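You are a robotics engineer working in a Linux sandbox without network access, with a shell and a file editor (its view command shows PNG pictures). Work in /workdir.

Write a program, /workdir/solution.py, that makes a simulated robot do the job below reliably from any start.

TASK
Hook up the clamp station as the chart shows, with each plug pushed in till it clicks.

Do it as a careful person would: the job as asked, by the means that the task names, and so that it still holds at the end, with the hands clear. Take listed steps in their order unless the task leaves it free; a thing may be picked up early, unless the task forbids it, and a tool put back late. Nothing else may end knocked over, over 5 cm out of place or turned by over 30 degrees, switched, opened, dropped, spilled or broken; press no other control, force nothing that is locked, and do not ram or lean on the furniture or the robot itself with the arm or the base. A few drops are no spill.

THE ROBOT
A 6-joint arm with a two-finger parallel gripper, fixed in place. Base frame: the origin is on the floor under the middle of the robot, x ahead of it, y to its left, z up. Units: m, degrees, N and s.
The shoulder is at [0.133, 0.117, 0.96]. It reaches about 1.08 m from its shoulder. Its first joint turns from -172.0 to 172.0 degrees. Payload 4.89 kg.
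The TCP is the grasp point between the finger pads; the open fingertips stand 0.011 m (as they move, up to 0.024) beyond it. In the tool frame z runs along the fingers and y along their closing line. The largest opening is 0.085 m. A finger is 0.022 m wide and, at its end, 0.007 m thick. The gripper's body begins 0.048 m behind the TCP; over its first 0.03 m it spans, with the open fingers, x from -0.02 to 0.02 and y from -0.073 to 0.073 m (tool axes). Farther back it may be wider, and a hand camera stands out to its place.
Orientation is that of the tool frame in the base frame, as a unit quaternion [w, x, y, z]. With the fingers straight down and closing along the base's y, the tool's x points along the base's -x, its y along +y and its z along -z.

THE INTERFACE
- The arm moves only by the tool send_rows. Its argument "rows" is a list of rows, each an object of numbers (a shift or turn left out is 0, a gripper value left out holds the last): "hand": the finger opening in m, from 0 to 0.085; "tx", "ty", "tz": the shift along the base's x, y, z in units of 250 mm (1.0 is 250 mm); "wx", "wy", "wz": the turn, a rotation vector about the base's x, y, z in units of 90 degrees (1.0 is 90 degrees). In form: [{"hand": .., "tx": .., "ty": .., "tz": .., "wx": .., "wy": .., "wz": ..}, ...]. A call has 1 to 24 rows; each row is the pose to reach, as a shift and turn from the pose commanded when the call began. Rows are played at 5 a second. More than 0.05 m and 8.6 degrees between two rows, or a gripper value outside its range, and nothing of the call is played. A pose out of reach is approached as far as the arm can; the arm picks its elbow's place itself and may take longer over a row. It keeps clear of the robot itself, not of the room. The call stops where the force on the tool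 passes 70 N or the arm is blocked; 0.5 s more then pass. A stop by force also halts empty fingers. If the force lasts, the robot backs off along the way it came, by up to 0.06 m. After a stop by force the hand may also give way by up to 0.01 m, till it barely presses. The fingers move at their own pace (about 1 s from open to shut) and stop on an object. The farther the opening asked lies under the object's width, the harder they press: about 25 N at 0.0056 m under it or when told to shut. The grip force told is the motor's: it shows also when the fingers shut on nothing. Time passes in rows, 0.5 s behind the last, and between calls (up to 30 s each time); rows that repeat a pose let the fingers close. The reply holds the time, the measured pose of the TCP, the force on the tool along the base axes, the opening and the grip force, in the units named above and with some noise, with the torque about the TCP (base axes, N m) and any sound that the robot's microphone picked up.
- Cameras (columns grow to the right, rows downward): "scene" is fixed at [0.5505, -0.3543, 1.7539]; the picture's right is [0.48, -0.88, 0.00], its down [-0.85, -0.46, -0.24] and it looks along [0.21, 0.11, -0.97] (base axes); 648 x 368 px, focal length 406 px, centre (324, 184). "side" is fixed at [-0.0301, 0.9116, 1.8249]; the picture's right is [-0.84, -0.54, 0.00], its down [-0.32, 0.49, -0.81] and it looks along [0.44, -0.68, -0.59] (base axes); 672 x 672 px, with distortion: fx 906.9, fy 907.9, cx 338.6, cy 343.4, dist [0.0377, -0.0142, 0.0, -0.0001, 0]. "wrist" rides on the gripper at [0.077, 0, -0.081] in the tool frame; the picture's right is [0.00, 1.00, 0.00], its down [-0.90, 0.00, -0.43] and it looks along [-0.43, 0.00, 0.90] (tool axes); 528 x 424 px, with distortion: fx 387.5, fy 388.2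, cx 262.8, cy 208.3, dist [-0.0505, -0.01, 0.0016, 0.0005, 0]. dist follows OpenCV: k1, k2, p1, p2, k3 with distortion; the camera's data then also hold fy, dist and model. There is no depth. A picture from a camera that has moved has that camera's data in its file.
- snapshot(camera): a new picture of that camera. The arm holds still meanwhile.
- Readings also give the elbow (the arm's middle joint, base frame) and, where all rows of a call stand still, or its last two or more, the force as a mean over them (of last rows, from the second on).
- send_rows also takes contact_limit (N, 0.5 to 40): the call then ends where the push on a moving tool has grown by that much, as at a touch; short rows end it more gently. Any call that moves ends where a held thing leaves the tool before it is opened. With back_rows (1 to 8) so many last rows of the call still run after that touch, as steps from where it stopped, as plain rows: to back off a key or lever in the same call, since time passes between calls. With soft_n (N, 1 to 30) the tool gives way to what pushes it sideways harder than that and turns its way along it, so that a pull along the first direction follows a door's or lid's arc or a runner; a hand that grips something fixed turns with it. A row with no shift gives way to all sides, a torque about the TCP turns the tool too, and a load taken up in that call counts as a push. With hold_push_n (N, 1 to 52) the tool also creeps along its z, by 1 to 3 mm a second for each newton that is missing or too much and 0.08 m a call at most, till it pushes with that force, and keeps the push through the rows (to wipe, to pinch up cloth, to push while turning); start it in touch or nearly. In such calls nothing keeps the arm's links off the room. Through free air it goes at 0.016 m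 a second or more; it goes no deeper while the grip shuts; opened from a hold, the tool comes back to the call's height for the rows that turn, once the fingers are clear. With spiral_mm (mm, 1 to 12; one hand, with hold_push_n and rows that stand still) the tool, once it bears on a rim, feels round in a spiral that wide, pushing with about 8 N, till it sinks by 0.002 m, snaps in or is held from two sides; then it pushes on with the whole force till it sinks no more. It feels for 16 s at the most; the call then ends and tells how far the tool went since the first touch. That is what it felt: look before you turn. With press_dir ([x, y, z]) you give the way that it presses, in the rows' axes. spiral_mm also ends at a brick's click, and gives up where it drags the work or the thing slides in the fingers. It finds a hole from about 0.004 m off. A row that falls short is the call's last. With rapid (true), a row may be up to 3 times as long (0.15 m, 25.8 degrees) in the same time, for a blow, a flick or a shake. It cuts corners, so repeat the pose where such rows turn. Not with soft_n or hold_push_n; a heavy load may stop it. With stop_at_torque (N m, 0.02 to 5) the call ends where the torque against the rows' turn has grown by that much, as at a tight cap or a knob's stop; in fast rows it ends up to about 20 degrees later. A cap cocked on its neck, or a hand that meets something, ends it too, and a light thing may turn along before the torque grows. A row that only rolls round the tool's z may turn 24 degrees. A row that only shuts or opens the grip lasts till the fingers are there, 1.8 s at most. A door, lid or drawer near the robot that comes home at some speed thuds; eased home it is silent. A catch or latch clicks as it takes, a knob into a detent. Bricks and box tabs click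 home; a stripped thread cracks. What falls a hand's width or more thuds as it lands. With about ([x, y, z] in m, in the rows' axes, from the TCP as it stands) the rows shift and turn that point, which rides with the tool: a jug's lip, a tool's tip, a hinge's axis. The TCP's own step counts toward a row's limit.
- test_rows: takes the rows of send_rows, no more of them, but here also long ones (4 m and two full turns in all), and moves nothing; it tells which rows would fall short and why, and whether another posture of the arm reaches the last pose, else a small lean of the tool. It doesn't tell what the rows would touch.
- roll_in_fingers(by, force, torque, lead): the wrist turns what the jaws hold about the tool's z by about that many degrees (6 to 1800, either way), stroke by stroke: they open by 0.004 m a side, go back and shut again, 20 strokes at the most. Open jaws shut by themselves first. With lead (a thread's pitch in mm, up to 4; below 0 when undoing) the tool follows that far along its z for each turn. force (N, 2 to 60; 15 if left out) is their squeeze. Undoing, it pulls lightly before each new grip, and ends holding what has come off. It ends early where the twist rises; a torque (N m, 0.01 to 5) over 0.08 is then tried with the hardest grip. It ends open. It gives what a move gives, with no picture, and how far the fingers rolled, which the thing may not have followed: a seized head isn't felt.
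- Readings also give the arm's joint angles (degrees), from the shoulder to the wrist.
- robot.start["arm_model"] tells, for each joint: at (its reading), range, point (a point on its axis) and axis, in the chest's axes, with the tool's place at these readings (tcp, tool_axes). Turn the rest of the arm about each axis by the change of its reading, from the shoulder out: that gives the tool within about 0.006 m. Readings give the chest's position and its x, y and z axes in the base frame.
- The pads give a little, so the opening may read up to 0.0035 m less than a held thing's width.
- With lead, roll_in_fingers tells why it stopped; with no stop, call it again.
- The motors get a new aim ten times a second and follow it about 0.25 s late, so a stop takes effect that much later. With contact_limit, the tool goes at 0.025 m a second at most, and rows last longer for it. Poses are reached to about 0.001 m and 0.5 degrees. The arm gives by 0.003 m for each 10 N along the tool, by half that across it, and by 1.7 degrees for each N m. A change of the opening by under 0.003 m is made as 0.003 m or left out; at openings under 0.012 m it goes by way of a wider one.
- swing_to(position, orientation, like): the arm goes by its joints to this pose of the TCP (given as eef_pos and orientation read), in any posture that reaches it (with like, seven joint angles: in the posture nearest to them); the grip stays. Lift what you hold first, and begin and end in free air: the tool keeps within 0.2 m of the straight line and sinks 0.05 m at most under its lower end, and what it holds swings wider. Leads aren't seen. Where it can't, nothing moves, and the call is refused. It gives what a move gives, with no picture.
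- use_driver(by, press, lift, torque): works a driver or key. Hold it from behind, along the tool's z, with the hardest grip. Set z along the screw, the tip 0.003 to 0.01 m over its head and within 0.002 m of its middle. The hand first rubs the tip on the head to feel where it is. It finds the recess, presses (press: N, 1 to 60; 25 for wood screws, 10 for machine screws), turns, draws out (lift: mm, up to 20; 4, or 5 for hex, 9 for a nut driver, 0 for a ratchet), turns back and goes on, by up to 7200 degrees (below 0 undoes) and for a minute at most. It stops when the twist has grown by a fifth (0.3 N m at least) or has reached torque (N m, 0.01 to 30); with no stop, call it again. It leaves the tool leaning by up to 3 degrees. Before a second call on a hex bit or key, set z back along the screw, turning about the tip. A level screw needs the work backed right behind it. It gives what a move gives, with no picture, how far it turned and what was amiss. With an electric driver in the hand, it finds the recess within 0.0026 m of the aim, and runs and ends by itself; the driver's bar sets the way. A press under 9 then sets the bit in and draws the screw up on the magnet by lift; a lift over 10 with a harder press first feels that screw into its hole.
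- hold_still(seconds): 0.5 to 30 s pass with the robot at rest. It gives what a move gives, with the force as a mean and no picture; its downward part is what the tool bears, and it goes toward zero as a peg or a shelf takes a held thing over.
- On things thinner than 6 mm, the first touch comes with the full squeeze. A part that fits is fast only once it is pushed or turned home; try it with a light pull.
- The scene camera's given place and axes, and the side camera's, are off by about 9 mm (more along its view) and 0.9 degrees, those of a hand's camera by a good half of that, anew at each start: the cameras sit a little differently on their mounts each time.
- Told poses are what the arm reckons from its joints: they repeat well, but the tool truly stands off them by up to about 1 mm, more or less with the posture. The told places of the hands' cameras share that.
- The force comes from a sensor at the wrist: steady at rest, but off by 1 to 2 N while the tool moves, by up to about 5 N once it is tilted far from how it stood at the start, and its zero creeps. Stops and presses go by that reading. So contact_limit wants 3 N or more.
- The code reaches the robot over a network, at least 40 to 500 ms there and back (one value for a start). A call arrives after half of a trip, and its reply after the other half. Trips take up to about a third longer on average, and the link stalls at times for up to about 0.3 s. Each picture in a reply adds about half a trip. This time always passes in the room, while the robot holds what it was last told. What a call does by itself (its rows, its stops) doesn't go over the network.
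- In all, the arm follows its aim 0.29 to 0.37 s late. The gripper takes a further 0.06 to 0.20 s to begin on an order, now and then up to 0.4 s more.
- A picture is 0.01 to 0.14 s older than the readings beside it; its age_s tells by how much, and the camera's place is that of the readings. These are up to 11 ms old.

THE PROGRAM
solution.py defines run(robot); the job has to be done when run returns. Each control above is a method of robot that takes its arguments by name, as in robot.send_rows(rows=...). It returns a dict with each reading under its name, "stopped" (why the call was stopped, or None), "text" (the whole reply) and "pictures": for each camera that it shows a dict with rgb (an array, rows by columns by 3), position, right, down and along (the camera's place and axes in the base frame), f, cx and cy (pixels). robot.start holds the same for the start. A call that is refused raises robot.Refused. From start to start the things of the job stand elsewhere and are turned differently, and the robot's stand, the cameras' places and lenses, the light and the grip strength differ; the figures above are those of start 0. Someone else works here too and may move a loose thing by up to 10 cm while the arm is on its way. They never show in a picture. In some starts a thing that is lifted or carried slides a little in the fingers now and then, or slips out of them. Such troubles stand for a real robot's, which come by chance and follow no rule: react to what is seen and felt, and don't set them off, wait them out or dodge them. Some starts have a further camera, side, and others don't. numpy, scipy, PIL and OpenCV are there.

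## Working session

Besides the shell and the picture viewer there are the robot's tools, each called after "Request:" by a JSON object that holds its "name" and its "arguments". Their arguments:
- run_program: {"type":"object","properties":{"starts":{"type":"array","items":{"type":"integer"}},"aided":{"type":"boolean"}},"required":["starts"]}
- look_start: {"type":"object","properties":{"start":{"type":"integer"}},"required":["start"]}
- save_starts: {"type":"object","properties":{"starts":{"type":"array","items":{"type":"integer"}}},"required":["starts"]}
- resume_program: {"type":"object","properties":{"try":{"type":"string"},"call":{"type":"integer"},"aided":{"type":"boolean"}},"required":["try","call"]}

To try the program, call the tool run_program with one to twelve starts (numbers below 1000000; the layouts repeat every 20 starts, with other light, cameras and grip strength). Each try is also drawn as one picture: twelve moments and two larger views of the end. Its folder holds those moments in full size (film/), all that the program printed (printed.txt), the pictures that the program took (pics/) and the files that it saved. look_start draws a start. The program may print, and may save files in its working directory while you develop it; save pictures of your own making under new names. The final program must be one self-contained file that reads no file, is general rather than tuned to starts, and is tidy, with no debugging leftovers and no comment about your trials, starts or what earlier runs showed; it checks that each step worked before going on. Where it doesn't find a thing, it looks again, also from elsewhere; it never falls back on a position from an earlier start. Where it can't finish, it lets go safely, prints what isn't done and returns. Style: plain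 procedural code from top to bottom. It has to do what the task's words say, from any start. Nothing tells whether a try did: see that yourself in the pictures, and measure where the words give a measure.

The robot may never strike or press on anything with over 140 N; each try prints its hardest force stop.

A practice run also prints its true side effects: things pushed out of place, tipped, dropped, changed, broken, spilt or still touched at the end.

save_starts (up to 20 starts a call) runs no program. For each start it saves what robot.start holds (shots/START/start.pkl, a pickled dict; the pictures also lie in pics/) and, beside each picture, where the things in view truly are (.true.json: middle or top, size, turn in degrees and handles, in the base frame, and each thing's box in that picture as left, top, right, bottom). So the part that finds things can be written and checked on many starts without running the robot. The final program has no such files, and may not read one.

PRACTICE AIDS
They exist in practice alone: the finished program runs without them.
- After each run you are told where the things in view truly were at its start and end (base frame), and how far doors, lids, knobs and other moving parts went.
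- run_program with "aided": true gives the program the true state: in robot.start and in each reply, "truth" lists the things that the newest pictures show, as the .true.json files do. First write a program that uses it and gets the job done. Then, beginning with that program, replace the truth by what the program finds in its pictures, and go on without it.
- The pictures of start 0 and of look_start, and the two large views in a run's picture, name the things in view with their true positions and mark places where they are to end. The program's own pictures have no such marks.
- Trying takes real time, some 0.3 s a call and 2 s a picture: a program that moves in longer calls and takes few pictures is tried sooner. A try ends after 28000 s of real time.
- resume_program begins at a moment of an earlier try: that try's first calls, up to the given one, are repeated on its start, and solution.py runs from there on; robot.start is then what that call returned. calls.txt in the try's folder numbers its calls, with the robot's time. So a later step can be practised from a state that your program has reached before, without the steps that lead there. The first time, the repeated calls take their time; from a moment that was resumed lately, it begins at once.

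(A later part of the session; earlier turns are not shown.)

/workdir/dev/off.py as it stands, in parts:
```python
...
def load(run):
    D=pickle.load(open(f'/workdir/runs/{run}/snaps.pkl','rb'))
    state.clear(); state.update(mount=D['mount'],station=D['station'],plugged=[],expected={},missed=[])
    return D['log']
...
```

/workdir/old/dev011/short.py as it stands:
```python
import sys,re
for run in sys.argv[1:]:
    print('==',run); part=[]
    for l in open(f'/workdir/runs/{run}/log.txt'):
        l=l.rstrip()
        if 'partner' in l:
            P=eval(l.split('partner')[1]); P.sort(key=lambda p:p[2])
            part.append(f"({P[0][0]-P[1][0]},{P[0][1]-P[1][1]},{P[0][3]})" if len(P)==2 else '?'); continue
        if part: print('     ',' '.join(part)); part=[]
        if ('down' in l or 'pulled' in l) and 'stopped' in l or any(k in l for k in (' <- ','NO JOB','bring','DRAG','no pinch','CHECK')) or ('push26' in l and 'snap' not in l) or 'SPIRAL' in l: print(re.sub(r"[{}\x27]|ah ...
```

Request:
{"name": "run_program", "arguments": {"starts": [20,21,22,23,25,27,33,34,35,36,37,38]}}

```text
start 20: the program ran to its end; ended at 725 s after 379 calls; force stops 0; side effects: none; picture: runs/013_start20/film.png
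truly, at the start (base frame, m): blue hose middle [0.653, 0.16, 0.744]; blue plug middle [0.757, 0.138, 0.748], turned -122.0 degrees; blue plug middle [0.719, 0.076, 0.748], turned -121.0 degrees; red hose middle [0.615, -0.106, 0.744]; red plug middle [0.702, -0.043, 0.748], turned -74.0 degrees; red plug middle [0.722, -0.112, 0.748], turned -73.0 degrees; grey lead middle [0.7, -0.199, 0.744]; grey plug middle [0.8, -0.166, 0.748], turned -92.0 degrees; grey plug middle [0.797, -0.238, 0.748], turned -92.0 degrees; yellow lead middle [0.633, -0.348, 0.744]; yellow plug middle [0.73, -0.306, 0.748], turned -86.0 degrees; yellow plug middle [0.735, -0.377, 0.748], turned -86.0 degrees; green lead middle [0.655, -0.495, 0.744]; green plug middle [0.754, -0.459, 0.748], turned -90.0 degrees; green plug middle [0.754, -0.531, 0.748], turned -90.0 degrees
truly, at the end (base frame, m): blue hose middle [0.72, -0.007, 0.781]; blue plug middle [0.82, 0.032, 0.792], turned -90.0 degrees; blue plug middle [0.82, -0.048, 0.792], turned -90.0 degrees; red hose middle [0.727, -0.008, 0.781]; red plug middle [0.82, 0.078, 0.792], turned -90.0 degrees; red plug middle [0.82, -0.094, 0.792], turned -91.0 degrees; grey lead middle [0.724, -0.207, 0.775]; grey plug middle [0.818, -0.141, 0.792], turned -90.0 degrees; grey plug middle [0.818, -0.275, 0.792], turned -90.0 degrees; yellow lead middle [0.726, -0.313, 0.779]; yellow plug middle [0.818, -0.229, 0.792], turned -90.0 degrees; yellow plug middle [0.818, -0.395, 0.792], turned -90.0 degrees; green lead middle [0.739, -0.386, 0.778]; green plug middle [0.818, -0.46, 0.792], turned -90.0 degrees; green plug middle [0.818, -0.321, 0.792], turned -90.0 degrees
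Done: all ten plugs are home.
cpu 16 pics 119 time 724.2

start 21: the program ran to its end; ended at 695 s after 341 calls; force stops 0; side effects: none; picture: runs/013_start21/film.png
truly, at the start (base frame, m): blue hose middle [0.643, 0.154, 0.744]; blue plug middle [0.719, 0.229, 0.748], turned -65.0 degrees; blue plug middle [0.749, 0.164, 0.748], turned -65.0 degrees; red hose middle [0.61, -0.018, 0.746]; red plug middle [0.683, 0.059, 0.748], turned -63.0 degrees; red plug middle [0.714, 0.003, 0.749], turned -60.0 degrees; grey lead middle [0.635, -0.064, 0.744]; grey plug middle [0.739, -0.082, 0.748], turned -120.0 degrees; grey plug middle [0.703, -0.144, 0.748], turned -120.0 degrees; yellow lead middle [0.678, -0.228, 0.744]; yellow plug middle [0.778, -0.194, 0.748], turned -91.0 degrees; yellow plug middle [0.777, -0.262, 0.748], turned -90.0 degrees; green lead middle [0.628, -0.326, 0.744]; green plug middle [0.728, -0.335, 0.748], turned -115.0 degrees; green plug middle [0.712, -0.387, 0.748], turned -108.0 degrees
truly, at the end (base frame, m): blue hose middle [0.72, 0.093, 0.781]; blue plug middle [0.82, 0.132, 0.792], turned -90.0 degrees; blue plug middle [0.82, 0.052, 0.792], turned -90.0 degrees; red hose middle [0.726, 0.092, 0.781]; red plug middle [0.82, 0.177, 0.792], turned -89.0 degrees; red plug middle [0.82, 0.006, 0.792], turned -92.0 degrees; grey lead middle [0.724, -0.108, 0.775]; grey plug middle [0.818, -0.041, 0.792], turned -90.0 degrees; grey plug middle [0.818, -0.175, 0.792], turned -91.0 degrees; yellow lead middle [0.726, -0.214, 0.78]; yellow plug middle [0.818, -0.129, 0.792], turned -90.0 degrees; yellow plug middle [0.818, -0.295, 0.792], turned -90.0 degrees; green lead middle [0.74, -0.285, 0.775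]; green plug middle [0.818, -0.36, 0.792], turned -90.0 degrees; green plug middle [0.818, -0.221, 0.791], turned -89.0 degrees
Done: all ten plugs are home.
cpu 13 pics 107 time 694.2

start 22: the program ran to its end; ended at 643 s after 362 calls; force stops 0; side effects: none; picture: runs/013_start22/film.png
truly, at the start (base frame, m): blue hose middle [0.523, 0.109, 0.742]; blue plug middle [0.628, 0.091, 0.748], turned -119.0 degrees; blue plug middle [0.594, 0.028, 0.749], turned -119.0 degrees; red hose middle [0.612, -0.073, 0.744]; red plug middle [0.698, -0.009, 0.748], turned -73.0 degrees; red plug middle [0.719, -0.078, 0.748], turned -73.0 degrees; grey lead middle [0.568, -0.201, 0.744]; grey plug middle [0.67, -0.175, 0.748], turned -96.0 degrees; grey plug middle [0.663, -0.247, 0.748], turned -96.0 degrees; yellow lead middle [0.635, -0.308, 0.744]; yellow plug middle [0.741, -0.305, 0.748], turned -108.0 degrees; yellow plug middle [0.718, -0.373, 0.748], turned -108.0 degrees; green lead middle [0.571, -0.478, 0.744]; green plug middle [0.662, -0.424, 0.748], turned -79.0 degrees; green plug middle [0.675, -0.495, 0.748], turned -79.0 degrees
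truly, at the end (base frame, m): blue hose middle [0.67, -0.007, 0.78]; blue plug middle [0.77, 0.032, 0.792], turned -90.0 degrees; blue plug middle [0.77, -0.048, 0.792], turned -90.0 degrees; red hose middle [0.676, -0.008, 0.782]; red plug middle [0.77, 0.078, 0.792], turned -90.0 degrees; red plug middle [0.77, -0.094, 0.792], turned -91.0 degrees; grey lead middle [0.674, -0.207, 0.775]; grey plug middle [0.769, -0.141, 0.792], turned -90.0 degrees; grey plug middle [0.768, -0.275, 0.792], turned -90.0 degrees; yellow lead middle [0.676, -0.313, 0.778]; yellow plug middle [0.768, -0.229, 0.792], turned -90.0 degrees; yellow plug middle [0.768, -0.395, 0.792], turned -90.0 degrees; green lead middle [0.689, -0.386, 0.778]; green plug middle [0.768, -0.46, 0.792], turned -90.0 degrees; green plug middle [0.768, -0.321, 0.792], turned -90.0 degrees
Done: all ten plugs are home.
cpu 14 pics 114 time 642.2

start 23: the program ran to its end; ended at 666 s after 404 calls; force stops 0; side effects: none; picture: runs/013_start23/film.png
truly, at the start (base frame, m): blue hose middle [0.514, 0.129, 0.744]; blue plug middle [0.621, 0.138, 0.748], turned -105.0 degrees; blue plug middle [0.602, 0.068, 0.748], turned -105.0 degrees; red hose middle [0.469, -0.03, 0.744]; red plug middle [0.573, -0.002, 0.748], turned -95.0 degrees; red plug middle [0.567, -0.074, 0.748], turned -95.0 degrees; grey lead middle [0.512, -0.124, 0.744]; grey plug middle [0.617, -0.122, 0.748], turned -109.0 degrees; grey plug middle [0.594, -0.19, 0.748], turned -109.0 degrees; yellow lead middle [0.517, -0.274, 0.744]; yellow plug middle [0.622, -0.262, 0.748], turned -104.0 degrees; yellow plug middle [0.605, -0.332, 0.748], turned -104.0 degrees; green lead middle [0.515, -0.421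, 0.744]; green plug middle [0.621, -0.423, 0.748], turned -111.0 degrees; green plug middle [0.595, -0.49, 0.748], turned -111.0 degrees
truly, at the end (base frame, m): blue hose middle [0.571, 0.044, 0.78]; blue plug middle [0.67, 0.082, 0.792], turned -90.0 degrees; blue plug middle [0.67, 0.002, 0.792], turned -90.0 degrees; red hose middle [0.577, 0.042, 0.781]; red plug middle [0.67, 0.128, 0.792], turned -89.0 degrees; red plug middle [0.67, -0.044, 0.792], turned -91.0 degrees; grey lead middle [0.574, -0.157, 0.776]; grey plug middle [0.668, -0.091, 0.792], turned -90.0 degrees; grey plug middle [0.668, -0.225, 0.792], turned -90.0 degrees; yellow lead middle [0.576, -0.263, 0.779]; yellow plug middle [0.669, -0.179, 0.792], turned -90.0 degrees; yellow plug middle [0.668, -0.345, 0.792], turned -90.0 degrees; green lead middle [0.589, -0.337, 0.777]; green plug middle [0.668, -0.41, 0.792], turned -90.0 degrees; green plug middle [0.669, -0.271, 0.792], turned -90.0 degrees
Done: all ten plugs are home.
cpu 17 pics 127 time 666.0

start 25: the program ran to its end; ended at 574 s after 341 calls; force stops 0; side effects: none; picture: runs/013_start25/film.png
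truly, at the start (base frame, m): blue hose middle [0.582, 0.235, 0.744]; blue plug middle [0.686, 0.259, 0.748], turned -96.0 degrees; blue plug middle [0.678, 0.188, 0.748], turned -96.0 degrees; red hose middle [0.653, 0.064, 0.744]; red plug middle [0.753, 0.101, 0.748], turned -90.0 degrees; red plug middle [0.754, 0.029, 0.748], turned -90.0 degrees; grey lead middle [0.639, -0.054, 0.744]; grey plug middle [0.741, -0.027, 0.748], turned -95.0 degrees; grey plug middle [0.734, -0.099, 0.748], turned -95.0 degrees; yellow lead middle [0.645, -0.187, 0.744]; yellow plug middle [0.748, -0.165, 0.748], turned -98.0 degrees; yellow plug middle [0.738, -0.236, 0.748], turned -98.0 degrees; green lead middle [0.646, -0.321, 0.744]; green plug middle [0.747, -0.29, 0.748], turned -93.0 degrees; green plug middle [0.744, -0.362, 0.748], turned -93.0 degrees
truly, at the end (base frame, m): blue hose middle [0.72, 0.144, 0.781]; blue plug middle [0.82, 0.182, 0.792], turned -90.0 degrees; blue plug middle [0.82, 0.102, 0.792], turned -90.0 degrees; red hose middle [0.726, 0.141, 0.782]; red plug middle [0.82, 0.228, 0.792], turned -89.0 degrees; red plug middle [0.82, 0.056, 0.792], turned -90.0 degrees; grey lead middle [0.724, -0.059, 0.775]; grey plug middle [0.818, 0.009, 0.792], turned -89.0 degrees; grey plug middle [0.818, -0.125, 0.792], turned -90.0 degrees; yellow lead middle [0.726, -0.164, 0.78]; yellow plug middle [0.818, -0.079, 0.792], turned -90.0 degrees; yellow plug middle [0.818, -0.245, 0.792], turned -90.0 degrees; green lead middle [0.738, -0.236, 0.781]; green plug middle [0.818, -0.31, 0.792], turned -90.0 degrees; green plug middle [0.818, -0.171, 0.793], turned -90.0 degrees
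Done: all ten plugs are home.
cpu 14 pics 107 time 574.0

start 27: the program ran to its end; ended at 634 s after 341 calls; force stops 0; side effects: none; picture: runs/013_start27/film.png
truly, at the start (base frame, m): blue hose middle [0.574, 0.063, 0.744]; blue plug middle [0.677, 0.092, 0.748], turned -94.0 degrees; blue plug middle [0.672, 0.02, 0.748], turned -93.0 degrees; red hose middle [0.576, -0.073, 0.744]; red plug middle [0.671, -0.025, 0.748], turned -83.0 degrees; red plug middle [0.681, -0.096, 0.748], turned -83.0 degrees; grey lead middle [0.625, -0.212, 0.744]; grey plug middle [0.707, -0.147, 0.748], turned -72.0 degrees; grey plug middle [0.73, -0.215, 0.748], turned -72.0 degrees; yellow lead middle [0.588, -0.303, 0.744]; yellow plug middle [0.692, -0.283, 0.748], turned -98.0 degrees; yellow plug middle [0.681, -0.354, 0.748], turned -98.0 degrees; green lead middle [0.637, -0.488, 0.744]; green plug middle [0.722, -0.424, 0.748], turned -73.0 degrees; green plug middle [0.743, -0.493, 0.748], turned -73.0 degrees
truly, at the end (base frame, m): blue hose middle [0.67, -0.007, 0.78]; blue plug middle [0.77, 0.032, 0.792], turned -90.0 degrees; blue plug middle [0.77, -0.048, 0.792], turned -90.0 degrees; red hose middle [0.677, -0.009, 0.781]; red plug middle [0.77, 0.077, 0.792], turned -90.0 degrees; red plug middle [0.77, -0.094, 0.792], turned -90.0 degrees; grey lead middle [0.674, -0.208, 0.776]; grey plug middle [0.768, -0.141, 0.792], turned -90.0 degrees; grey plug middle [0.768, -0.275, 0.792], turned -90.0 degrees; yellow lead middle [0.676, -0.314, 0.779]; yellow plug middle [0.768, -0.229, 0.793], turned -89.0 degrees; yellow plug middle [0.768, -0.395, 0.792], turned -90.0 degrees; green lead middle [0.69, -0.385,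 0.779]; green plug middle [0.768, -0.46, 0.792], turned -90.0 degrees; green plug middle [0.768, -0.321, 0.792], turned -90.0 degrees
Done: all ten plugs are home.
cpu 14 pics 107 time 633.7

start 33: the program ran to its end; ended at 712 s after 417 calls; force stops 0; side effects: none; picture: runs/013_start33/film.png
truly, at the start (base frame, m): blue hose middle [0.516, 0.116, 0.744]; blue plug middle [0.605, 0.174, 0.748], turned -77.0 degrees; blue plug middle [0.622, 0.104, 0.748], turned -77.0 degrees; red hose middle [0.475, -0.051, 0.744]; red plug middle [0.557, 0.018, 0.748], turned -70.0 degrees; red plug middle [0.582, -0.049, 0.748], turned -70.0 degrees; grey lead middle [0.486, -0.187, 0.744]; grey plug middle [0.576, -0.132, 0.748], turned -79.0 degrees; grey plug middle [0.59, -0.202, 0.748], turned -79.0 degrees; yellow lead middle [0.496, -0.316, 0.744]; yellow plug middle [0.588, -0.265, 0.748], turned -81.0 degrees; yellow plug middle [0.599, -0.336, 0.748], turned -81.0 degrees; green lead middle [0.487, -0.441, 0.744]; green plug middle [0.581, -0.393, 0.748], turned -83.0 degrees; green plug middle [0.59, -0.464, 0.748], turned -83.0 degrees
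truly, at the end (base frame, m): blue hose middle [0.57, 0.043, 0.781]; blue plug middle [0.67, 0.082, 0.792], turned -90.0 degrees; blue plug middle [0.67, 0.002, 0.792], turned -90.0 degrees; red hose middle [0.576, 0.042, 0.782]; red plug middle [0.67, 0.128, 0.792], turned -90.0 degrees; red plug middle [0.67, -0.044, 0.792], turned -91.0 degrees; grey lead middle [0.578, -0.153, 0.766]; grey plug middle [0.668, -0.091, 0.792], turned -90.0 degrees; grey plug middle [0.668, -0.225, 0.791], turned -90.0 degrees; yellow lead middle [0.607, -0.248, 0.78]; yellow plug middle [0.668, -0.18, 0.792], turned -88.0 degrees; yellow plug middle [0.668, -0.345, 0.792], turned -91.0 degrees; green lead middle [0.587, -0.336, 0.781]; green plug middle [0.668, -0.41, 0.792], turned -91.0 degrees; green plug middle [0.668, -0.271, 0.793], turned -91.0 degrees
Done: all ten plugs are home.
cpu 20 pics 136 time 711.6

start 34: the program ran to its end; ended at 1029 s after 479 calls; force stops 0; side effects: none; picture: runs/013_start34/film.png
truly, at the start (base frame, m): blue hose middle [0.73, 0.244, 0.744]; blue plug middle [0.836, 0.234, 0.748], turned -115.0 degrees; blue plug middle [0.805, 0.168, 0.748], turned -115.0 degrees; red hose middle [0.708, 0.037, 0.744]; red plug middle [0.793, 0.102, 0.748], turned -72.0 degrees; red plug middle [0.815, 0.034, 0.748], turned -72.0 degrees; grey lead middle [0.708, -0.122, 0.744]; grey plug middle [0.803, -0.078, 0.748], turned -85.0 degrees; grey plug middle [0.81, -0.149, 0.748], turned -85.0 degrees; yellow lead middle [0.721, -0.217, 0.744]; yellow plug middle [0.825, -0.194, 0.748], turned -97.0 degrees; yellow plug middle [0.815, -0.265, 0.748], turned -97.0 degrees; green lead middle [0.641, -0.337, 0.743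]; green plug middle [0.745, -0.32, 0.748], turned -100.0 degrees; green plug middle [0.732, -0.39, 0.748], turned -100.0 degrees
truly, at the end (base frame, m): blue hose middle [0.771, 0.094, 0.779]; blue plug middle [0.87, 0.132, 0.792], turned -90.0 degrees; blue plug middle [0.87, 0.052, 0.792], turned -90.0 degrees; red hose middle [0.777, 0.092, 0.78]; red plug middle [0.87, 0.178, 0.792], turned -89.0 degrees; red plug middle [0.87, 0.006, 0.792], turned -91.0 degrees; grey lead middle [0.774, -0.109, 0.776]; grey plug middle [0.868, -0.041, 0.792], turned -90.0 degrees; grey plug middle [0.868, -0.175, 0.792], turned -90.0 degrees; yellow lead middle [0.775, -0.212, 0.782]; yellow plug middle [0.868, -0.129, 0.792], turned -90.0 degrees; yellow plug middle [0.868, -0.294, 0.793], turned -91.0 degrees; green lead middle [0.787, -0.27, 0.787]; green plug middle [0.868, -0.36, 0.792], turned -90.0 degrees; green plug middle [0.868, -0.221, 0.793], turned -81.0 degrees
Done: all ten plugs are home.
cpu 22 pics 156 time 1028.1

start 35: the program ran to its end; ended at 688 s after 421 calls; force stops 0; side effects: none; picture: runs/013_start35/film.png
truly, at the start (base frame, m): blue hose middle [0.468, 0.224, 0.744]; blue plug middle [0.574, 0.226, 0.748], turned -109.0 degrees; blue plug middle [0.551, 0.158, 0.748], turned -109.0 degrees; red hose middle [0.426, 0.054, 0.743]; red plug middle [0.533, 0.056, 0.748], turned -109.0 degrees; red plug middle [0.51, -0.012, 0.748], turned -108.0 degrees; grey lead middle [0.503, -0.063, 0.744]; grey plug middle [0.605, -0.024, 0.748], turned -94.0 degrees; grey plug middle [0.6, -0.096, 0.748], turned -93.0 degrees; yellow lead middle [0.49, -0.18, 0.744]; yellow plug middle [0.595, -0.173, 0.748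], turned -106.0 degrees; yellow plug middle [0.575, -0.243, 0.748], turned -106.0 degrees; green lead middle [0.485, -0.378, 0.744]; green plug middle [0.579, -0.329, 0.748], turned -83.0 degrees; green plug middle [0.588, -0.4, 0.748], turned -82.0 degrees
truly, at the end (base frame, m): blue hose middle [0.571, 0.094, 0.779]; blue plug middle [0.67, 0.132, 0.792], turned -90.0 degrees; blue plug middle [0.67, 0.052, 0.792], turned -90.0 degrees; red hose middle [0.577, 0.093, 0.78]; red plug middle [0.67, 0.178, 0.792], turned -89.0 degrees; red plug middle [0.67, 0.006, 0.792], turned -91.0 degrees; grey lead middle [0.574, -0.114, 0.775]; grey plug middle [0.668, -0.041, 0.792], turned -90.0 degrees; grey plug middle [0.668, -0.175, 0.792], turned -90.0 degrees; yellow lead middle [0.576, -0.213, 0.779]; yellow plug middle [0.669, -0.129, 0.792], turned -90.0 degrees; yellow plug middle [0.668, -0.295, 0.792], turned -90.0 degrees; green lead middle [0.591, -0.284, 0.779]; green plug middle [0.668, -0.36, 0.792], turned -90.0 degrees; green plug middle [0.668, -0.221, 0.792], turned -90.0 degrees
Done: all ten plugs are home.
cpu 17 pics 132 time 687.5

start 36: the program ran to its end; ended at 634 s after 348 calls; force stops 0; side effects: none; picture: runs/013_start36/film.png
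truly, at the start (base frame, m): blue hose middle [0.635, 0.085, 0.744]; blue plug middle [0.74, 0.103, 0.748], turned -100.0 degrees; blue plug middle [0.728, 0.032, 0.748], turned -100.0 degrees; red hose middle [0.645, -0.049, 0.744]; red plug middle [0.752, -0.046, 0.748], turned -108.0 degrees; red plug middle [0.729, -0.115, 0.748], turned -108.0 degrees; grey lead middle [0.651, -0.229, 0.744]; grey plug middle [0.741, -0.175, 0.748], turned -79.0 degrees; grey plug middle [0.755, -0.245, 0.748], turned -79.0 degrees; yellow lead middle [0.668, -0.326, 0.744]; yellow plug middle [0.77, -0.299, 0.748], turned -95.0 degrees; yellow plug middle [0.763, -0.371, 0.748], turned -95.0 degrees; green lead middle [0.618, -0.505, 0.744]; green plug middle [0.699, -0.437, 0.748], turned -70.0 degrees; green plug middle [0.724, -0.504, 0.748], turned -70.0 degrees
truly, at the end (base frame, m): blue hose middle [0.72, -0.007, 0.781]; blue plug middle [0.82, 0.032, 0.792], turned -90.0 degrees; blue plug middle [0.82, -0.048, 0.792], turned -91.0 degrees; red hose middle [0.726, -0.01, 0.782]; red plug middle [0.82, 0.077, 0.792], turned -88.0 degrees; red plug middle [0.82, -0.094, 0.792], turned -90.0 degrees; grey lead middle [0.724, -0.209, 0.775]; grey plug middle [0.818, -0.142, 0.793], turned -89.0 degrees; grey plug middle [0.818, -0.275, 0.792], turned -90.0 degrees; yellow lead middle [0.727, -0.313, 0.776]; yellow plug middle [0.818, -0.229, 0.792], turned -90.0 degrees; yellow plug middle [0.818, -0.395, 0.792], turned -90.0 degrees; green lead middle [0.735, -0.382, 0.794]; green plug middle [0.818, -0.46, 0.792], turned -90.0 degrees; green plug middle [0.818, -0.321, 0.792], turned -90.0 degrees
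Done: all ten plugs are home.
cpu 15 pics 112 time 633.2

start 37: the program ran to its end; ended at 740 s after 446 calls; force stops 0; side effects: none; picture: runs/013_start37/film.png
truly, at the start (base frame, m): blue hose middle [0.506, 0.059, 0.744]; blue plug middle [0.61, 0.081, 0.748], turned -98.0 degrees; blue plug middle [0.601, 0.01, 0.748], turned -97.0 degrees; red hose middle [0.501, -0.075, 0.744]; red plug middle [0.608, -0.068, 0.748], turned -106.0 degrees; red plug middle [0.588, -0.137, 0.748], turned -106.0 degrees; grey lead middle [0.533, -0.207, 0.744]; grey plug middle [0.638, -0.212, 0.748], turned -113.0 degrees; grey plug middle [0.61, -0.279, 0.748], turned -113.0 degrees; yellow lead middle [0.532, -0.34, 0.744]; yellow plug middle [0.638, -0.342, 0.748], turned -111.0 degrees; yellow plug middle [0.612, -0.409, 0.748], turned -111.0 degrees; green lead middle [0.515, -0.543, 0.744]; green plug middle [0.61, -0.497, 0.748], turned -84.0 degrees; green plug middle [0.617, -0.569, 0.748], turned -84.0 degrees
truly, at the end (base frame, m): blue hose middle [0.621, -0.056, 0.779]; blue plug middle [0.72, -0.018, 0.792], turned -90.0 degrees; blue plug middle [0.72, -0.098, 0.792], turned -90.0 degrees; red hose middle [0.627, -0.058, 0.781]; red plug middle [0.72, 0.028, 0.792], turned -89.0 degrees; red plug middle [0.72, -0.144, 0.792], turned -91.0 degrees; grey lead middle [0.624, -0.257, 0.777]; grey plug middle [0.718, -0.191, 0.793], turned -90.0 degrees; grey plug middle [0.718, -0.325, 0.792], turned -91.0 degrees; yellow lead middle [0.626, -0.363, 0.78]; yellow plug middle [0.718, -0.279, 0.792], turned -90.0 degrees; yellow plug middle [0.718, -0.445, 0.792], turned -90.0 degrees; green lead middle [0.638, -0.435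, 0.779]; green plug middle [0.718, -0.51, 0.792], turned -91.0 degrees; green plug middle [0.718, -0.371, 0.792], turned -90.0 degrees
Done: all ten plugs are home.
cpu 19 pics 141 time 739.9

start 38: the program ran to its end; ended at 610 s after 380 calls; force stops 0; side effects: none; picture: runs/013_start38/film.png
truly, at the start (base frame, m): blue hose middle [0.512, 0.131, 0.744]; blue plug middle [0.612, 0.167, 0.748], turned -90.0 degrees; blue plug middle [0.612, 0.095, 0.748], turned -90.0 degrees; red hose middle [0.493, 0.019, 0.744]; red plug middle [0.598, 0.002, 0.748], turned -119.0 degrees; red plug middle [0.564, -0.061, 0.748], turned -119.0 degrees; grey lead middle [0.539, -0.13, 0.744]; grey plug middle [0.637, -0.092, 0.748], turned -89.0 degrees; grey plug middle [0.638, -0.164, 0.748], turned -89.0 degrees; yellow lead middle [0.506, -0.329, 0.744]; yellow plug middle [0.571, -0.245, 0.748], turned -58.0 degrees; yellow plug middle [0.609, -0.306, 0.748], turned -58.0 degrees; green lead middle [0.516, -0.457, 0.744]; green plug middle [0.607, -0.405, 0.748], turned -80.0 degrees; green plug middle [0.62, -0.476, 0.748], turned -80.0 degrees
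truly, at the end (base frame, m): blue hose middle [0.57, 0.043, 0.781]; blue plug middle [0.67, 0.082, 0.792], turned -90.0 degrees; blue plug middle [0.67, 0.002, 0.792], turned -89.0 degrees; red hose middle [0.576, 0.042, 0.781]; red plug middle [0.67, 0.127, 0.792], turned -89.0 degrees; red plug middle [0.67, -0.043, 0.792], turned -92.0 degrees; grey lead middle [0.574, -0.158, 0.776]; grey plug middle [0.668, -0.091, 0.792], turned -90.0 degrees; grey plug middle [0.668, -0.225, 0.792], turned -90.0 degrees; yellow lead middle [0.576, -0.263, 0.781]; yellow plug middle [0.668, -0.179, 0.792], turned -90.0 degrees; yellow plug middle [0.668, -0.345, 0.792], turned -90.0 degrees; green lead middle [0.588, -0.336, 0.782]; green plug middle [0.668, -0.41, 0.792], turned -91.0 degrees; green plug middle [0.668, -0.271, 0.793], turned -90.0 degrees
Done: all ten plugs are home.
cpu 17 pics 121 time 609.5
```

```bash
cd /workdir; cp solution.py old/sol013.py; python dev/short.py $(cd runs; ls -d 013_*)
```

```text
== 013_start20 15:B(-120,161,17) sp 23:DRAG red at[-88,222to[-133,255 c6.1 29:SHUT(-40,263,9) 38:OPEN(-83,417,-31) 46:A(-28,254,7) 55:COIL(-41,109,-2) 63:2(-42,36,-11) 72:F1(-106,-103,4) 80:1(-80,-18,33) 89:ASIDE green [-87,-256,9,0,-1] to -0.286 cost 0.0 total 0.2 95:K1(-87,-187,9) 103:3(-62,-287,-19)
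== 013_start21 15:B(-127,174,30) 23:SHUT(-27,221,-16)c4 32:OPEN(-122,401,25) 40:A(-27,264,13)c3 49:2(-136,33,-30) slide2.5/-6.0/0.91 sp 57:COIL(-74,109,26) 66:F1(-63,-87,0) 74:1(-57,-19,18)c9 83:K1(-111,-158,-25) 91:3(-38,-221,12)c7 slide0.0/1.0/0.66 SP!4.7
== 013_start22 15:B(-73,195,17) 23:SHUT(-28,274,13) SP!2.1 NOSNAP1.9 31:SHUT(-25,352,2,z52) 39:OPEN(-163,370,-29) 47:A(-44,226,-10) 56:COIL(-120,100,-6) 64:2(-25,50,-10) 73:F1(-72,-96,-18) 81:1(-44,-32,13)c8 90:K1(-129,-151,11) 98:3(-43,-250,-7)
== 013_start23 15:B(-125,152,-5) 23:SHUT(-28,235,-9) 32:A(-89,295,-14) DROP 38:A(-108,277,-23) slide5.3/-14.0/0.57 46:DRAG blue at[-167,288to[-186,300 c18.7 52:OPEN(-128,361,58) slide1.0/1.0/0.45 61:COIL(-74,105,-19) 69:2(-77,23,-32) slide2.3/-6.0/0.86 SP!9.8 77:2(-25,27,-18) 86:F1(-86,-106,-14) 94:1(-54,-39,15) slide2.8/5.0/0.87 103:K1(-70,-196,-21) 111:3(-71,-284,-24)
== 013_start25 15:B(-89,154,0) 23:SHUT(-28,263,9) sp 32:OPEN(-156,386,-6) 40:A(-29,247,5) SP!3.1 49:2(-107,27,-5) 57:COIL(-74,112,30) 66:F1(-103,-110,-8) 74:1(-61,-38,21) 83:K1(-94,-164,-2)c6 91:3(-53,-263,-6) sp
== 013_start27 15:B(-111,178,7) 23:SHUT(-59,288,23) 32:OPEN(-115,368,-4) 40:A(-38,232,-4) 49:COIL(-83,127,18) 57:2(-43,58,-9) 66:F1(-109,-78,-8) 74:1(-84,-8,36)c10 sp 83:K1(-69,-150,17) 91:3(-42,-235,9)
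== 013_start33 15:B(-109,173,21) 23:DRAG red at[-81,224to[-108,256 c4.3 29:SHUT(-27,284,16) 38:OPEN(-87,397,13) 46:A(-28,246,3) 55:2(-100,21,11) 63:COIL(-84,117,34) SP!4.1 NOSNAP4.0 71:COIL(-28,132,4,z52) 79:F1(-91,-112,9) 92:1(-61,-184,-69) sp 101:K1(-110,-169,7) sp 114:DRAG green at[-78,-198to[-145,-245 c12.0 120:3(-38,-219,15)c7 sp
== 013_start34 15:B(-77,206,17) 23:SHUT(-28,266,10) 32:OPEN(-55,411,-25) 40:A(-27,272,17)c8 49:2(-81,25,5) 57:COIL(-66,102,25) 66:F1(-75,-90,-7) 74:1(-25,-60,-2) 83:K1(-146,-144,-10) sp 91:3(-77,-294,-31) slide2.3/6.0/0.38 SP!-4.5 NOSNAP-5.1 99:DRAG green at[-114,-114to[-152,-54 c11.8 110:DRAG green at[-200,-23to[-153,-112 c9.5 116:3(-127,-78,60)c18 DOWN[,0.8,-2.,,3.7] 121:3(-117,-78,56)c6 sp 137:CHECK failed SENSOR K1 141:K1(-24,-184,-2,z53) NOSNAP-0.6
== 013_start35 15:SHUT(-159,234,-19) sp 23:DRAG red at[-89,313to[-125,275 c5.5 29:B(-41,261,-14) sp 38:OPEN(-117,403,-19) DROP 44:OPEN(-119,405,-18) DROP 50:OPEN(-103,410,-16) sp 58:A(-28,264,13) slide2.8/-4.0/0.96 67:2(-90,80,-3) 75:COIL(-83,143,40) slide-2.5/4.0/0.70 SP!4.4 NOSNAP4.4 83:COIL(-27,133,3,z51) 91:F1(-115,-66,-16) sp 99:1(-82,-9,35)c12 108:K1(-112,-154,7) 116:3(-51,-250,-1)
== 013_start36 15:B(-113,163,-18) 23:SHUT(-28,234,-8) sp 32:OPEN(-102,379,-10) 40:A(-32,242,1) sp 49:2(-85,29,11) 57:COIL(-26,68,4) sp 66:F1(-77,-95,-5) 74:1(-59,-25,22)c6 83:K1(-141,-164,20) 96:3(-94,-118,87)c13 slide-0.7/-1.0/0.66
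== 013_start37 15:B(-153,190,-15) sp 23:DRAG red at[-81,227to[-108,249 c4.1 29:SHUT(-37,260,8) SP!3.8 NOSNAP2.1 37:SHUT(-25,352,1,z52) 45:OPEN(-132,407,-7) SP!3.6 53:A(-27,267,15)c4 sp 62:COIL(-102,115,-23) sp 70:2(-25,61,-1) SP!2.1 NOSNAP2.1 78:2(-27,2,-3,z51) 86:F1(-127,-82,-21) SP!2.9 NOSNAP2.5 94:F1(-25,-120,1,z53) 102:DRAG yellow at[-96,-37to[-103,-57 c4.5 108:1(-56,-48,11) 117:K1(-130,-173,6) sp 125:3(-55,-277,-21)
== 013_start38 15:B(-127,168,-29) SP!0.7 23:SHUT(-55,286,22) sp 32:OPEN(-80,392,0) sp 40:A(-27,264,13)c3 sp 49:2(-52,61,1) 57:COIL(-25,87,10) 66:F1(-80,-84,33) SP!2.6 NOSNAP2.5 74:F1(-27,-120,1,z51) 82:DRAG yellow at[-90,-82to[-116,-54 c5.6 88:1(-43,-51,2) 97:K1(-83,-180,10) sp 105:3(-47,-257,-6) sp
```

View /workdir/runs/013_start34/film.png

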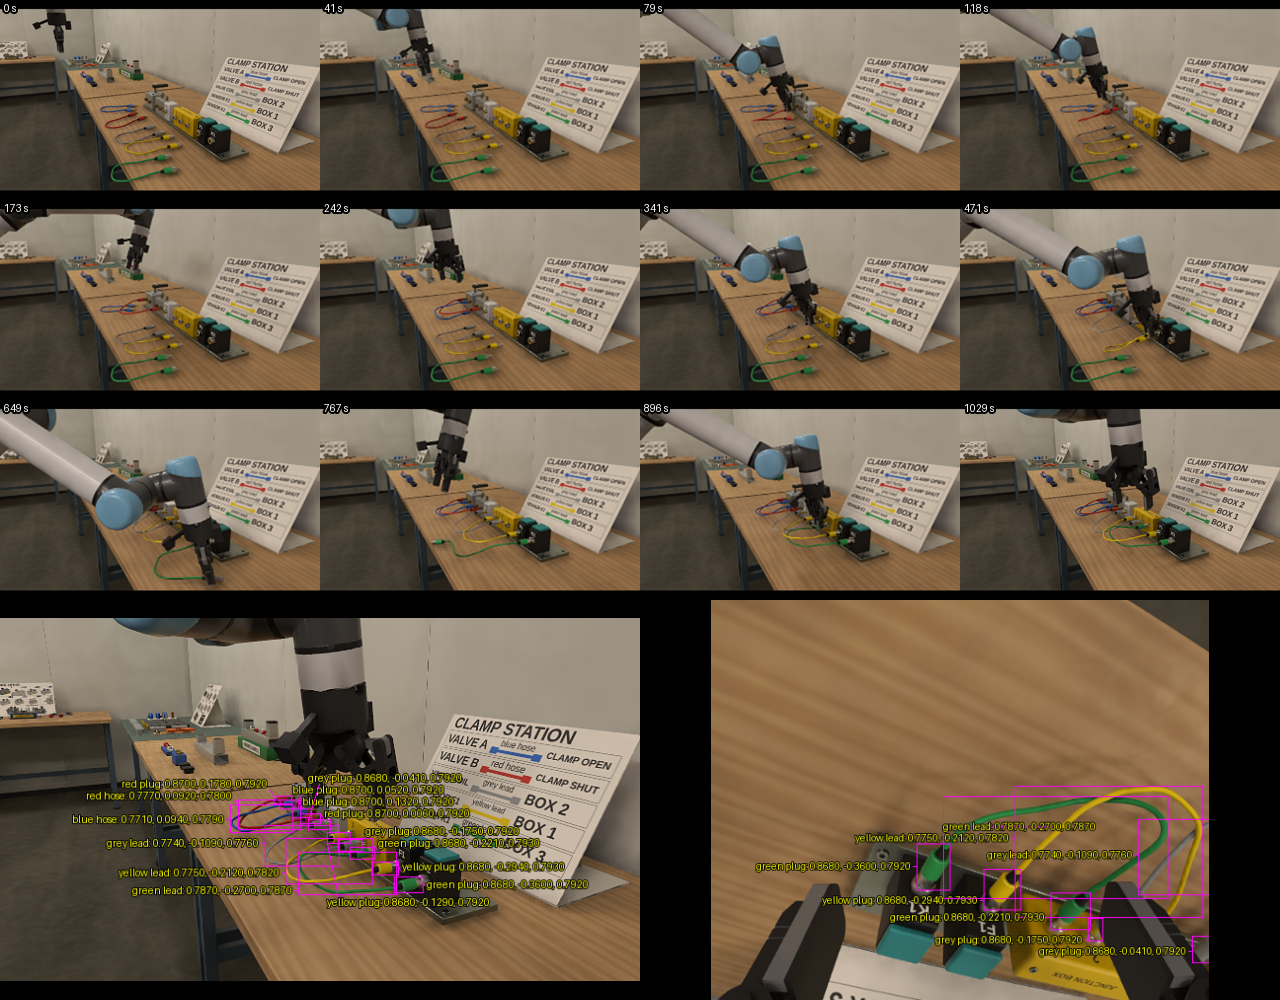

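```bash
cd /workdir; sed -n '/^\[91|/,$p' runs/013_start34/log.txt | cut -c1-230 | grep -v "plug green\|inhand None \[\]" | head -70
```

```text
[91|296] BOX 3 <- green [-77, -294, 8, -31, -1] {'cost': 0.0, 'total': 2.483, 'lean': 15.0, 'ahead': 0.0, 'gap': 0.034, 'side': 0.0}
[92|299]   hover sc 1.00 e 1.00 d [ 0.1  0.1  0.  -0.   0.8] err None
[92|301]   down [ 0.2 -0.5  0.1] F[0.0, 0.1, -0.3] gap 0.0343
[93|303]   grip F[0.1, 0.1, -0.7] gap 0.0165 inhand None
[94|309]   slide 2.3 tilt 6.0 match 0.38 inhand None
[94|311]   push7 short 9.3 off [-0.5  0.9] F[0.0, 0.3, -0.8] gap 0.0168 stopped=stopped in row 10: the force on the tool changed by as much 
[94|312]   SPIRAL short -4.5 F[-1.6, 0.2, 0.6] gap 0.0165 the too=[0.0124, -0.0006, -0.005] stopped=stopped in row 10: it sank and bears again, or is held from 
[94|313]   push26 short -5.1 off [-0.8 -6. ] F[-14.1, 1.2, -0.4] gap 0.0165
[99|325] DRAG green -> [-67, -68, 9] at [-114, -114, 57] to [-152, -54, 74] turn -34 cost 11.8
[100|329]   down [ 0.5 -0.7 -1.8] F[-0.1, 0.5, 0.2] gap 0.0158
[110|354] DRAG green -> [-140, -69, 9] at [-200, -23, 21] to [-153, -112, 39] turn -60 cost 9.5
[111|358]   down [ 0.1  0.3 -0.7] F[0.1, 0.3, 0.0] gap 0.0158
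[116|374] BOX 3 <- green [-127, -78, 9, 60, 0] {'cost': 18.394, 'total': 18.71, 'lean': 10.0, 'ahead': 0.004, 'gap': 0.028, 'side': 0.0}
[117|377]   hover sc 0.98 e 0.82 d [-0.1  0.1 -0.  -0.6 -0. ] err None
[117|379]   down [ 0.8 -2.   3.7] F[1.4, -1.0, 5.8] gap 0.0281
[121|390] BOX 3 <- green [-117, -78, 8, 56, 0] {'cost': 6.458, 'total': 6.775, 'lean': 10.0, 'ahead': 0.004, 'gap': 0.028, 'side': 0.0}
[122|393]   hover sc 0.98 e 0.84 d [ 0.1  0.2 -0.  -0.8 -0.3] err None
[122|395]   down [-0.1  0.1 -0.7] F[-0.1, 0.7, -0.1] gap 0.0277
[123|397]   grip F[-0.2, 0.5, -0.1] gap 0.0168 inhand None
[124|403]   slide 0.0 tilt 0.0 match 0.70 inhand None
[124|405]   push7 short 9.9 off [0.  0.3] F[-1.3, 0.5, -0.8] gap 0.0168 stopped=stopped in row 9: the force on the tool changed by as much a
[124|406]   SPIRAL short -1.4 F[-2.3, -0.1, -1.2] gap 0.0168 heard=snap the too=[0.0126, -0.0006, -0.001] stopped=stopped in row 10: it sank and bears again, or is held from 
[129|418]   seen CLAMP SHUT short -0.7 sc 0.96 e 0.65 [-22, 352, 52, 0, 0] None
[129|418]   seen CLAMP OPEN short -0.6 sc 0.98 e 0.88 [-22, 307, 52, 0, 1] None
[129|418]   seen VALVE A short -0.8 sc 0.99 e 0.89 [-22, 227, 52, 0, 1] None
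[129|418]   seen VALVE B short -0.7 sc 0.96 e 0.66 [-22, 181, 52, 0, 0] None
[133|426]   seen VALVE COIL short -0.8 sc 0.90 e 0.65 [-22, 134, 52, 0, 1] None
[133|426]   seen BOX 1 short -0.5 sc 0.95 e 0.99 [-22, 46, 52, 0, 0] None
[133|426]   seen BOX 2 short -0.6 sc 0.94 e 0.67 [-22, 0, 52, 0, 0] None
[137|434]   seen BOX 3 short -0.4 sc 0.96 e 0.69 [-22, -46, 52, 0, -2] None
[137|434]   seen SENSOR F1 short -0.1 sc 0.97 e 0.99 [-22, -119, 53, -1, -2] None
[137|434]   seen SENSOR K1 short 0.9 sc 0.93 e 0.65 [-23, -184, 53, -2, -2] None
[137|434] CHECK failed SENSOR K1
[141|442] SENSOR K1 <- green [-24, -184, 53, -2, -2] {'cost': 0.0, 'total': 0.0, 'lean': 15.0, 'ahead': 0.0, 'gap': 0.034, 'side': 0.0}
[142|445]   hover sc 1.00 e 1.00 d [-0.3  0.   0.  -0.7  0.5] err None
[142|447]   down [0.6 0.  0.1] F[-0.2, 0.5, -0.3] gap 0.0337
[143|449]   grip F[-1.0, -1.5, -0.4] gap 0.0172 inhand None
[143|451]   push26 short -0.6 off [-0.9  0. ] F[-2.0, -2.4, 0.8] gap 0.0168 stopped=stopped in row 10: the force on the tool changed by as much 
[148|463]   seen CLAMP SHUT short -1.0 sc 0.96 e 0.65 [-21, 352, 52, 0, 0] None
[148|463]   seen CLAMP OPEN short -0.8 sc 0.98 e 0.89 [-22, 307, 52, 0, 1] None
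[148|463]   seen VALVE A short -0.9 sc 0.99 e 0.90 [-22, 227, 52, 0, 0] None
[148|463]   seen VALVE B short -0.8 sc 0.96 e 0.65 [-22, 181, 52, 0, -1] None
[152|471]   seen VALVE COIL short -0.6 sc 0.90 e 0.65 [-22, 134, 52, 0, 0] None
[152|471]   seen BOX 1 short -0.5 sc 0.95 e 0.99 [-22, 46, 52, 0, 0] None
[152|471]   seen BOX 2 short -0.6 sc 0.94 e 0.66 [-22, 0, 52, 0, 0] None
[156|479]   seen BOX 3 short -0.2 sc 0.96 e 0.68 [-22, -46, 52, 0, -2] None
[156|479]   seen SENSOR F1 short -0.2 sc 0.97 e 0.98 [-22, -119, 53, -1, -2] None
[156|479]   seen SENSOR K1 short -0.6 sc 0.95 e 0.62 [-22, -185, 52, 0, 1] None
```

```bash
cd /workdir; grep -A9 -h "F1 <- yellow\|SHUT <- red\|BOX 2 <- grey" runs/013_start37/log.txt | grep -v "hover\|down\|plug \|done" | cut -c1-230
```

```text
[29|77] CLAMP SHUT <- red [-37, 260, 8, 8, 0] {'cost': 0.0, 'total': 0.93, 'lean': 15.0, 'ahead': 0.0, 'gap': 0.034, 'side': -0.0}
[31|84]   grip F[-0.2, -0.1, -0.1] gap 0.0168 inhand None
[32|90]   slide 0.3 tilt 0.0 match 0.95 inhand None
[32|92]   push7 short 13.4 off [0.3 1.4] F[-1.3, -0.4, -1.2] gap 0.0168 stopped=stopped in row 9: the force on the tool changed by as much a
[32|93]   SPIRAL short 3.8 F[-2.2, -0.4, -2.5] gap 0.0168 the too=[0.0107, -0.0015, 0.0006] stopped=stopped in row 10: it sank and bears again, or is held from 
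[32|94]   push26 short 2.1 off [-1.3  1.5] F[2.0, 0.2, -3.0] gap 0.0168 stopped=stopped in row 10: the force on the tool changed by as much 
[37|106] CLAMP SHUT <- red [-25, 352, 52, 1, 0] {'cost': 0.0, 'total': 0.0, 'lean': 15.0, 'ahead': 0.0, 'gap': 0.034, 'side': 0.0}
[39|113]   grip F[-0.8, -3.3, -0.1] gap 0.0168 inhand None
[39|115]   push26 short -0.1 off [-1.8 -0.6] F[-2.0, -0.7, 2.2] gap 0.0168 heard=snap stopped=stopped in row 11: the force on the tool changed by as much 
[45|129] CLAMP OPEN <- blue [-132, 407, 9, -7, -1] {'cost': 0.0, 'total': 3.003, 'lean': 15.0, 'ahead': 0.0, 'gap': 0.034, 'side': -1.0}
--
[70|218] BOX 2 <- grey [-25, 61, 8, -1, 0] {'cost': 0.0, 'total': 0.608, 'lean': 15.0, 'ahead': 0.0, 'gap': 0.034, 'side': 0.0}
[72|225]   grip F[0.3, 0.2, 0.3] gap 0.0164 inhand None
[73|232]   slide -0.7 tilt 1.0 match 0.93 inhand None
[73|234]   push7 short 9.1 off [0.  0.9] F[-0.1, -0.1, -0.3] gap 0.0164 stopped=stopped in row 9: the force on the tool changed by as much a
[73|235]   SPIRAL short 2.1 F[-2.1, -0.6, 0.0] gap 0.0164 the too=[0.0063, 0.0, 0.0027] stopped=stopped in row 10: it sank and bears again, or is held from 
[73|236]   push26 short 2.1 off [-1.7  4.2] F[-4.7, 0.7, 2.1] gap 0.0164 stopped=stopped in row 10: the force on the tool changed by as much 
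[78|248] BOX 2 <- grey [-27, 2, 51, -3, 1] {'cost': 0.0, 'total': 0.0, 'lean': 15.0, 'ahead': 0.0, 'gap': 0.034, 'side': 0.0}
[80|255]   grip F[-1.1, -2.4, -0.1] gap 0.0164 inhand None
[80|257]   push26 short -0.2 off [-1.5 -0.2] F[-0.2, -5.0, 0.1] gap 0.0164 heard=snap stopped=stopped in row 13: the force on the tool changed by as much 
[86|271] SENSOR F1 <- yellow [-127, -82, 8, -21, -1] {'cost': 0.0, 'total': 2.382, 'lean': 15.0, 'ahead': 0.0, 'gap': 0.034, 'side': 1.0}
[88|278]   grip F[-0.3, 0.5, 0.4] gap 0.0168 inhand None
[89|285]   slide -0.2 tilt -1.0 match 0.89 inhand None
[89|287]   push7 short 10.8 off [0.2 0.3] F[-0.5, 0.0, -0.5] gap 0.0168 stopped=stopped in row 10: the force on the tool changed by as much 
[89|288]   SPIRAL short 2.9 F[-2.7, 0.6, 0.1] gap 0.0168 the too=[0.0102, -0.0021, 0.0023] stopped=stopped in row 10: it sank and bears again, or is held from 
[89|289]   push26 short 2.5 off [-2.1  2.2] F[-3.1, 0.8, -0.6] gap 0.0168 stopped=stopped in row 10: the force on the tool changed by as much 
[94|301] SENSOR F1 <- yellow [-25, -120, 53, 1, -2] {'cost': 0.0, 'total': 0.0, 'lean': 15.0, 'ahead': 0.0, 'gap': 0.034, 'side': 0.0}
[96|308]   grip F[-0.5, -3.2, 0.0] gap 0.0172 inhand None
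[96|310]   push26 short -0.7 off [-1.6  0.7] F[-25.2, -3.4, 4.3] gap 0.0168 heard=snap
[102|324] DRAG yellow -> [-63, -58, 9] at [-96, -37, 9] to [-103, -57, 30] turn -30 cost 4.5
```

```bash
cd /workdir; cat dev/mont.py; grep -h "slide" runs/01[23]_*/log.txt | awk '{print $7}' | sort -n | awk '{a[NR]=$1} END{print NR, a[1],a[2],a[3],a[4],a[5],a[6],a[7],a[8],a[9],a[10],a[int(NR*0.1)],a[int(NR/2)]}'; grep "slide" runs/01[23]_*/log.txt | awk '$7<0.7' | cut -c1-140
```

```text
import sys,pickle,cv2,numpy as np
# usage: mont.py run idx,idx,... [cols] [scale]
L=pickle.load(open(f'runs/{sys.argv[1]}/snaps.pkl','rb'))
if isinstance(L,dict): L=L['log']
idx=[]
for t in sys.argv[2].split(','):
    if ':' in t: a,b=t.split(':'); idx+=range(int(a),min(len(L),int(b)))
    else: idx.append(int(t))
cols=int(sys.argv[3]) if len(sys.argv)>3 else 4; sc=float(sys.argv[4]) if len(sys.argv)>4 else .75
ims=[]
for i in idx:
    im=L[i]['pictures']['wrist']['rgb'][:,:,::-1].copy(); cv2.putText(im,f"{i} {L[i].get('tag') or ''}",(5,22),0,0.7,(0,255,255),2); ims.append(im)
while len(ims)%cols: ims.append(ims[0]*0)
cv2.imwrite('v/a.png',cv2.resize(np.vstack([np.hstack(ims[i:i+cols]) for i in range(0,len(ims),cols)]),None,fx=sc,fy=sc,interpolation=cv2.INTER_AREA))
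204 0.38 0.41 0.45 0.48 0.57 0.58 0.66 0.66 0.67 0.68 0.77 0.91
runs/012_start10/log.txt:[117|360]   slide 1.8 tilt -1.0 match 0.68 inhand [-1.2, -0.3, 2.0, 0.9, -0.4]
runs/012_start11/log.txt:[54|159]   slide 0.3 tilt 0.0 match 0.67 inhand [0.1, -0.8, 0.8, 0.0, -0.8]
runs/012_start12/log.txt:[92|296]   slide 2.8 tilt -5.0 match 0.48 inhand [-0.7, 1.4, 0.1, 0.4, 0.1]
runs/012_start12/log.txt:[106|343]   slide 1.0 tilt -1.0 match 0.69 inhand [-4.3, 0.9, 2.3, -0.0, -3.2]
runs/012_start19/log.txt:[102|299]   slide 1.0 tilt -4.0 match 0.68 inhand [-0.8, -0.3, 0.9, -0.8, -0.3]
runs/012_start6/log.txt:[267|813]   slide 1.0 tilt -2.0 match 0.58 inhand [-2.9, 0.1, 0.8, -1.1, -0.1]
runs/012_start9/log.txt:[94|309]   slide 2.0 tilt 5.0 match 0.41 inhand [0.4, -1.1, 2.2, 10.8, -28.8]
runs/013_start21/log.txt:[94|309]   slide 0.0 tilt 1.0 match 0.66 inhand None
runs/013_start23/log.txt:[41|122]   slide 5.3 tilt -14.0 match 0.57 inhand None
runs/013_start23/log.txt:[55|169]   slide 1.0 tilt 1.0 match 0.45 inhand None
runs/013_start34/log.txt:[94|309]   slide 2.3 tilt 6.0 match 0.38 inhand None
runs/013_start36/log.txt:[99|317]   slide -0.7 tilt -1.0 match 0.66 inhand None
```

```bash
cd /workdir; cat > dev/m2.py <<'EOF'
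import sys,pickle,cv2,numpy as np
# usage: m2.py run:idx ...  shows gripped (idx-2) and pre (idx-1) crops
cols=[]
for a in sys.argv[1:]:
    run,i=a.split(':'); i=int(i)
    L=pickle.load(open(f'runs/{run}/snaps.pkl','rb'))['log']
    col=[]
    for k in (i-2,i-1):
        im=L[k]['pictures']['wrist']['rgb'][130:424,160:370,::-1].copy(); im=cv2.resize(im,None,fx=1.2,fy=1.2,interpolation=cv2.INTER_CUBIC)
        cv2.putText(im,f"{run[4:]} {k} {L[k].get('tag')}",(5,16),0,0.5,(0,255,255),1); col.append(im)
    cols.append(np.vstack(col))
cv2.imwrite('v/a.png',np.hstack(cols))
EOF
python dev/m2.py 012_start9:94 013_start34:94 012_start12:92 013_start23:55 013_start23:41 012_start6:267
```

```text
(no output)
```

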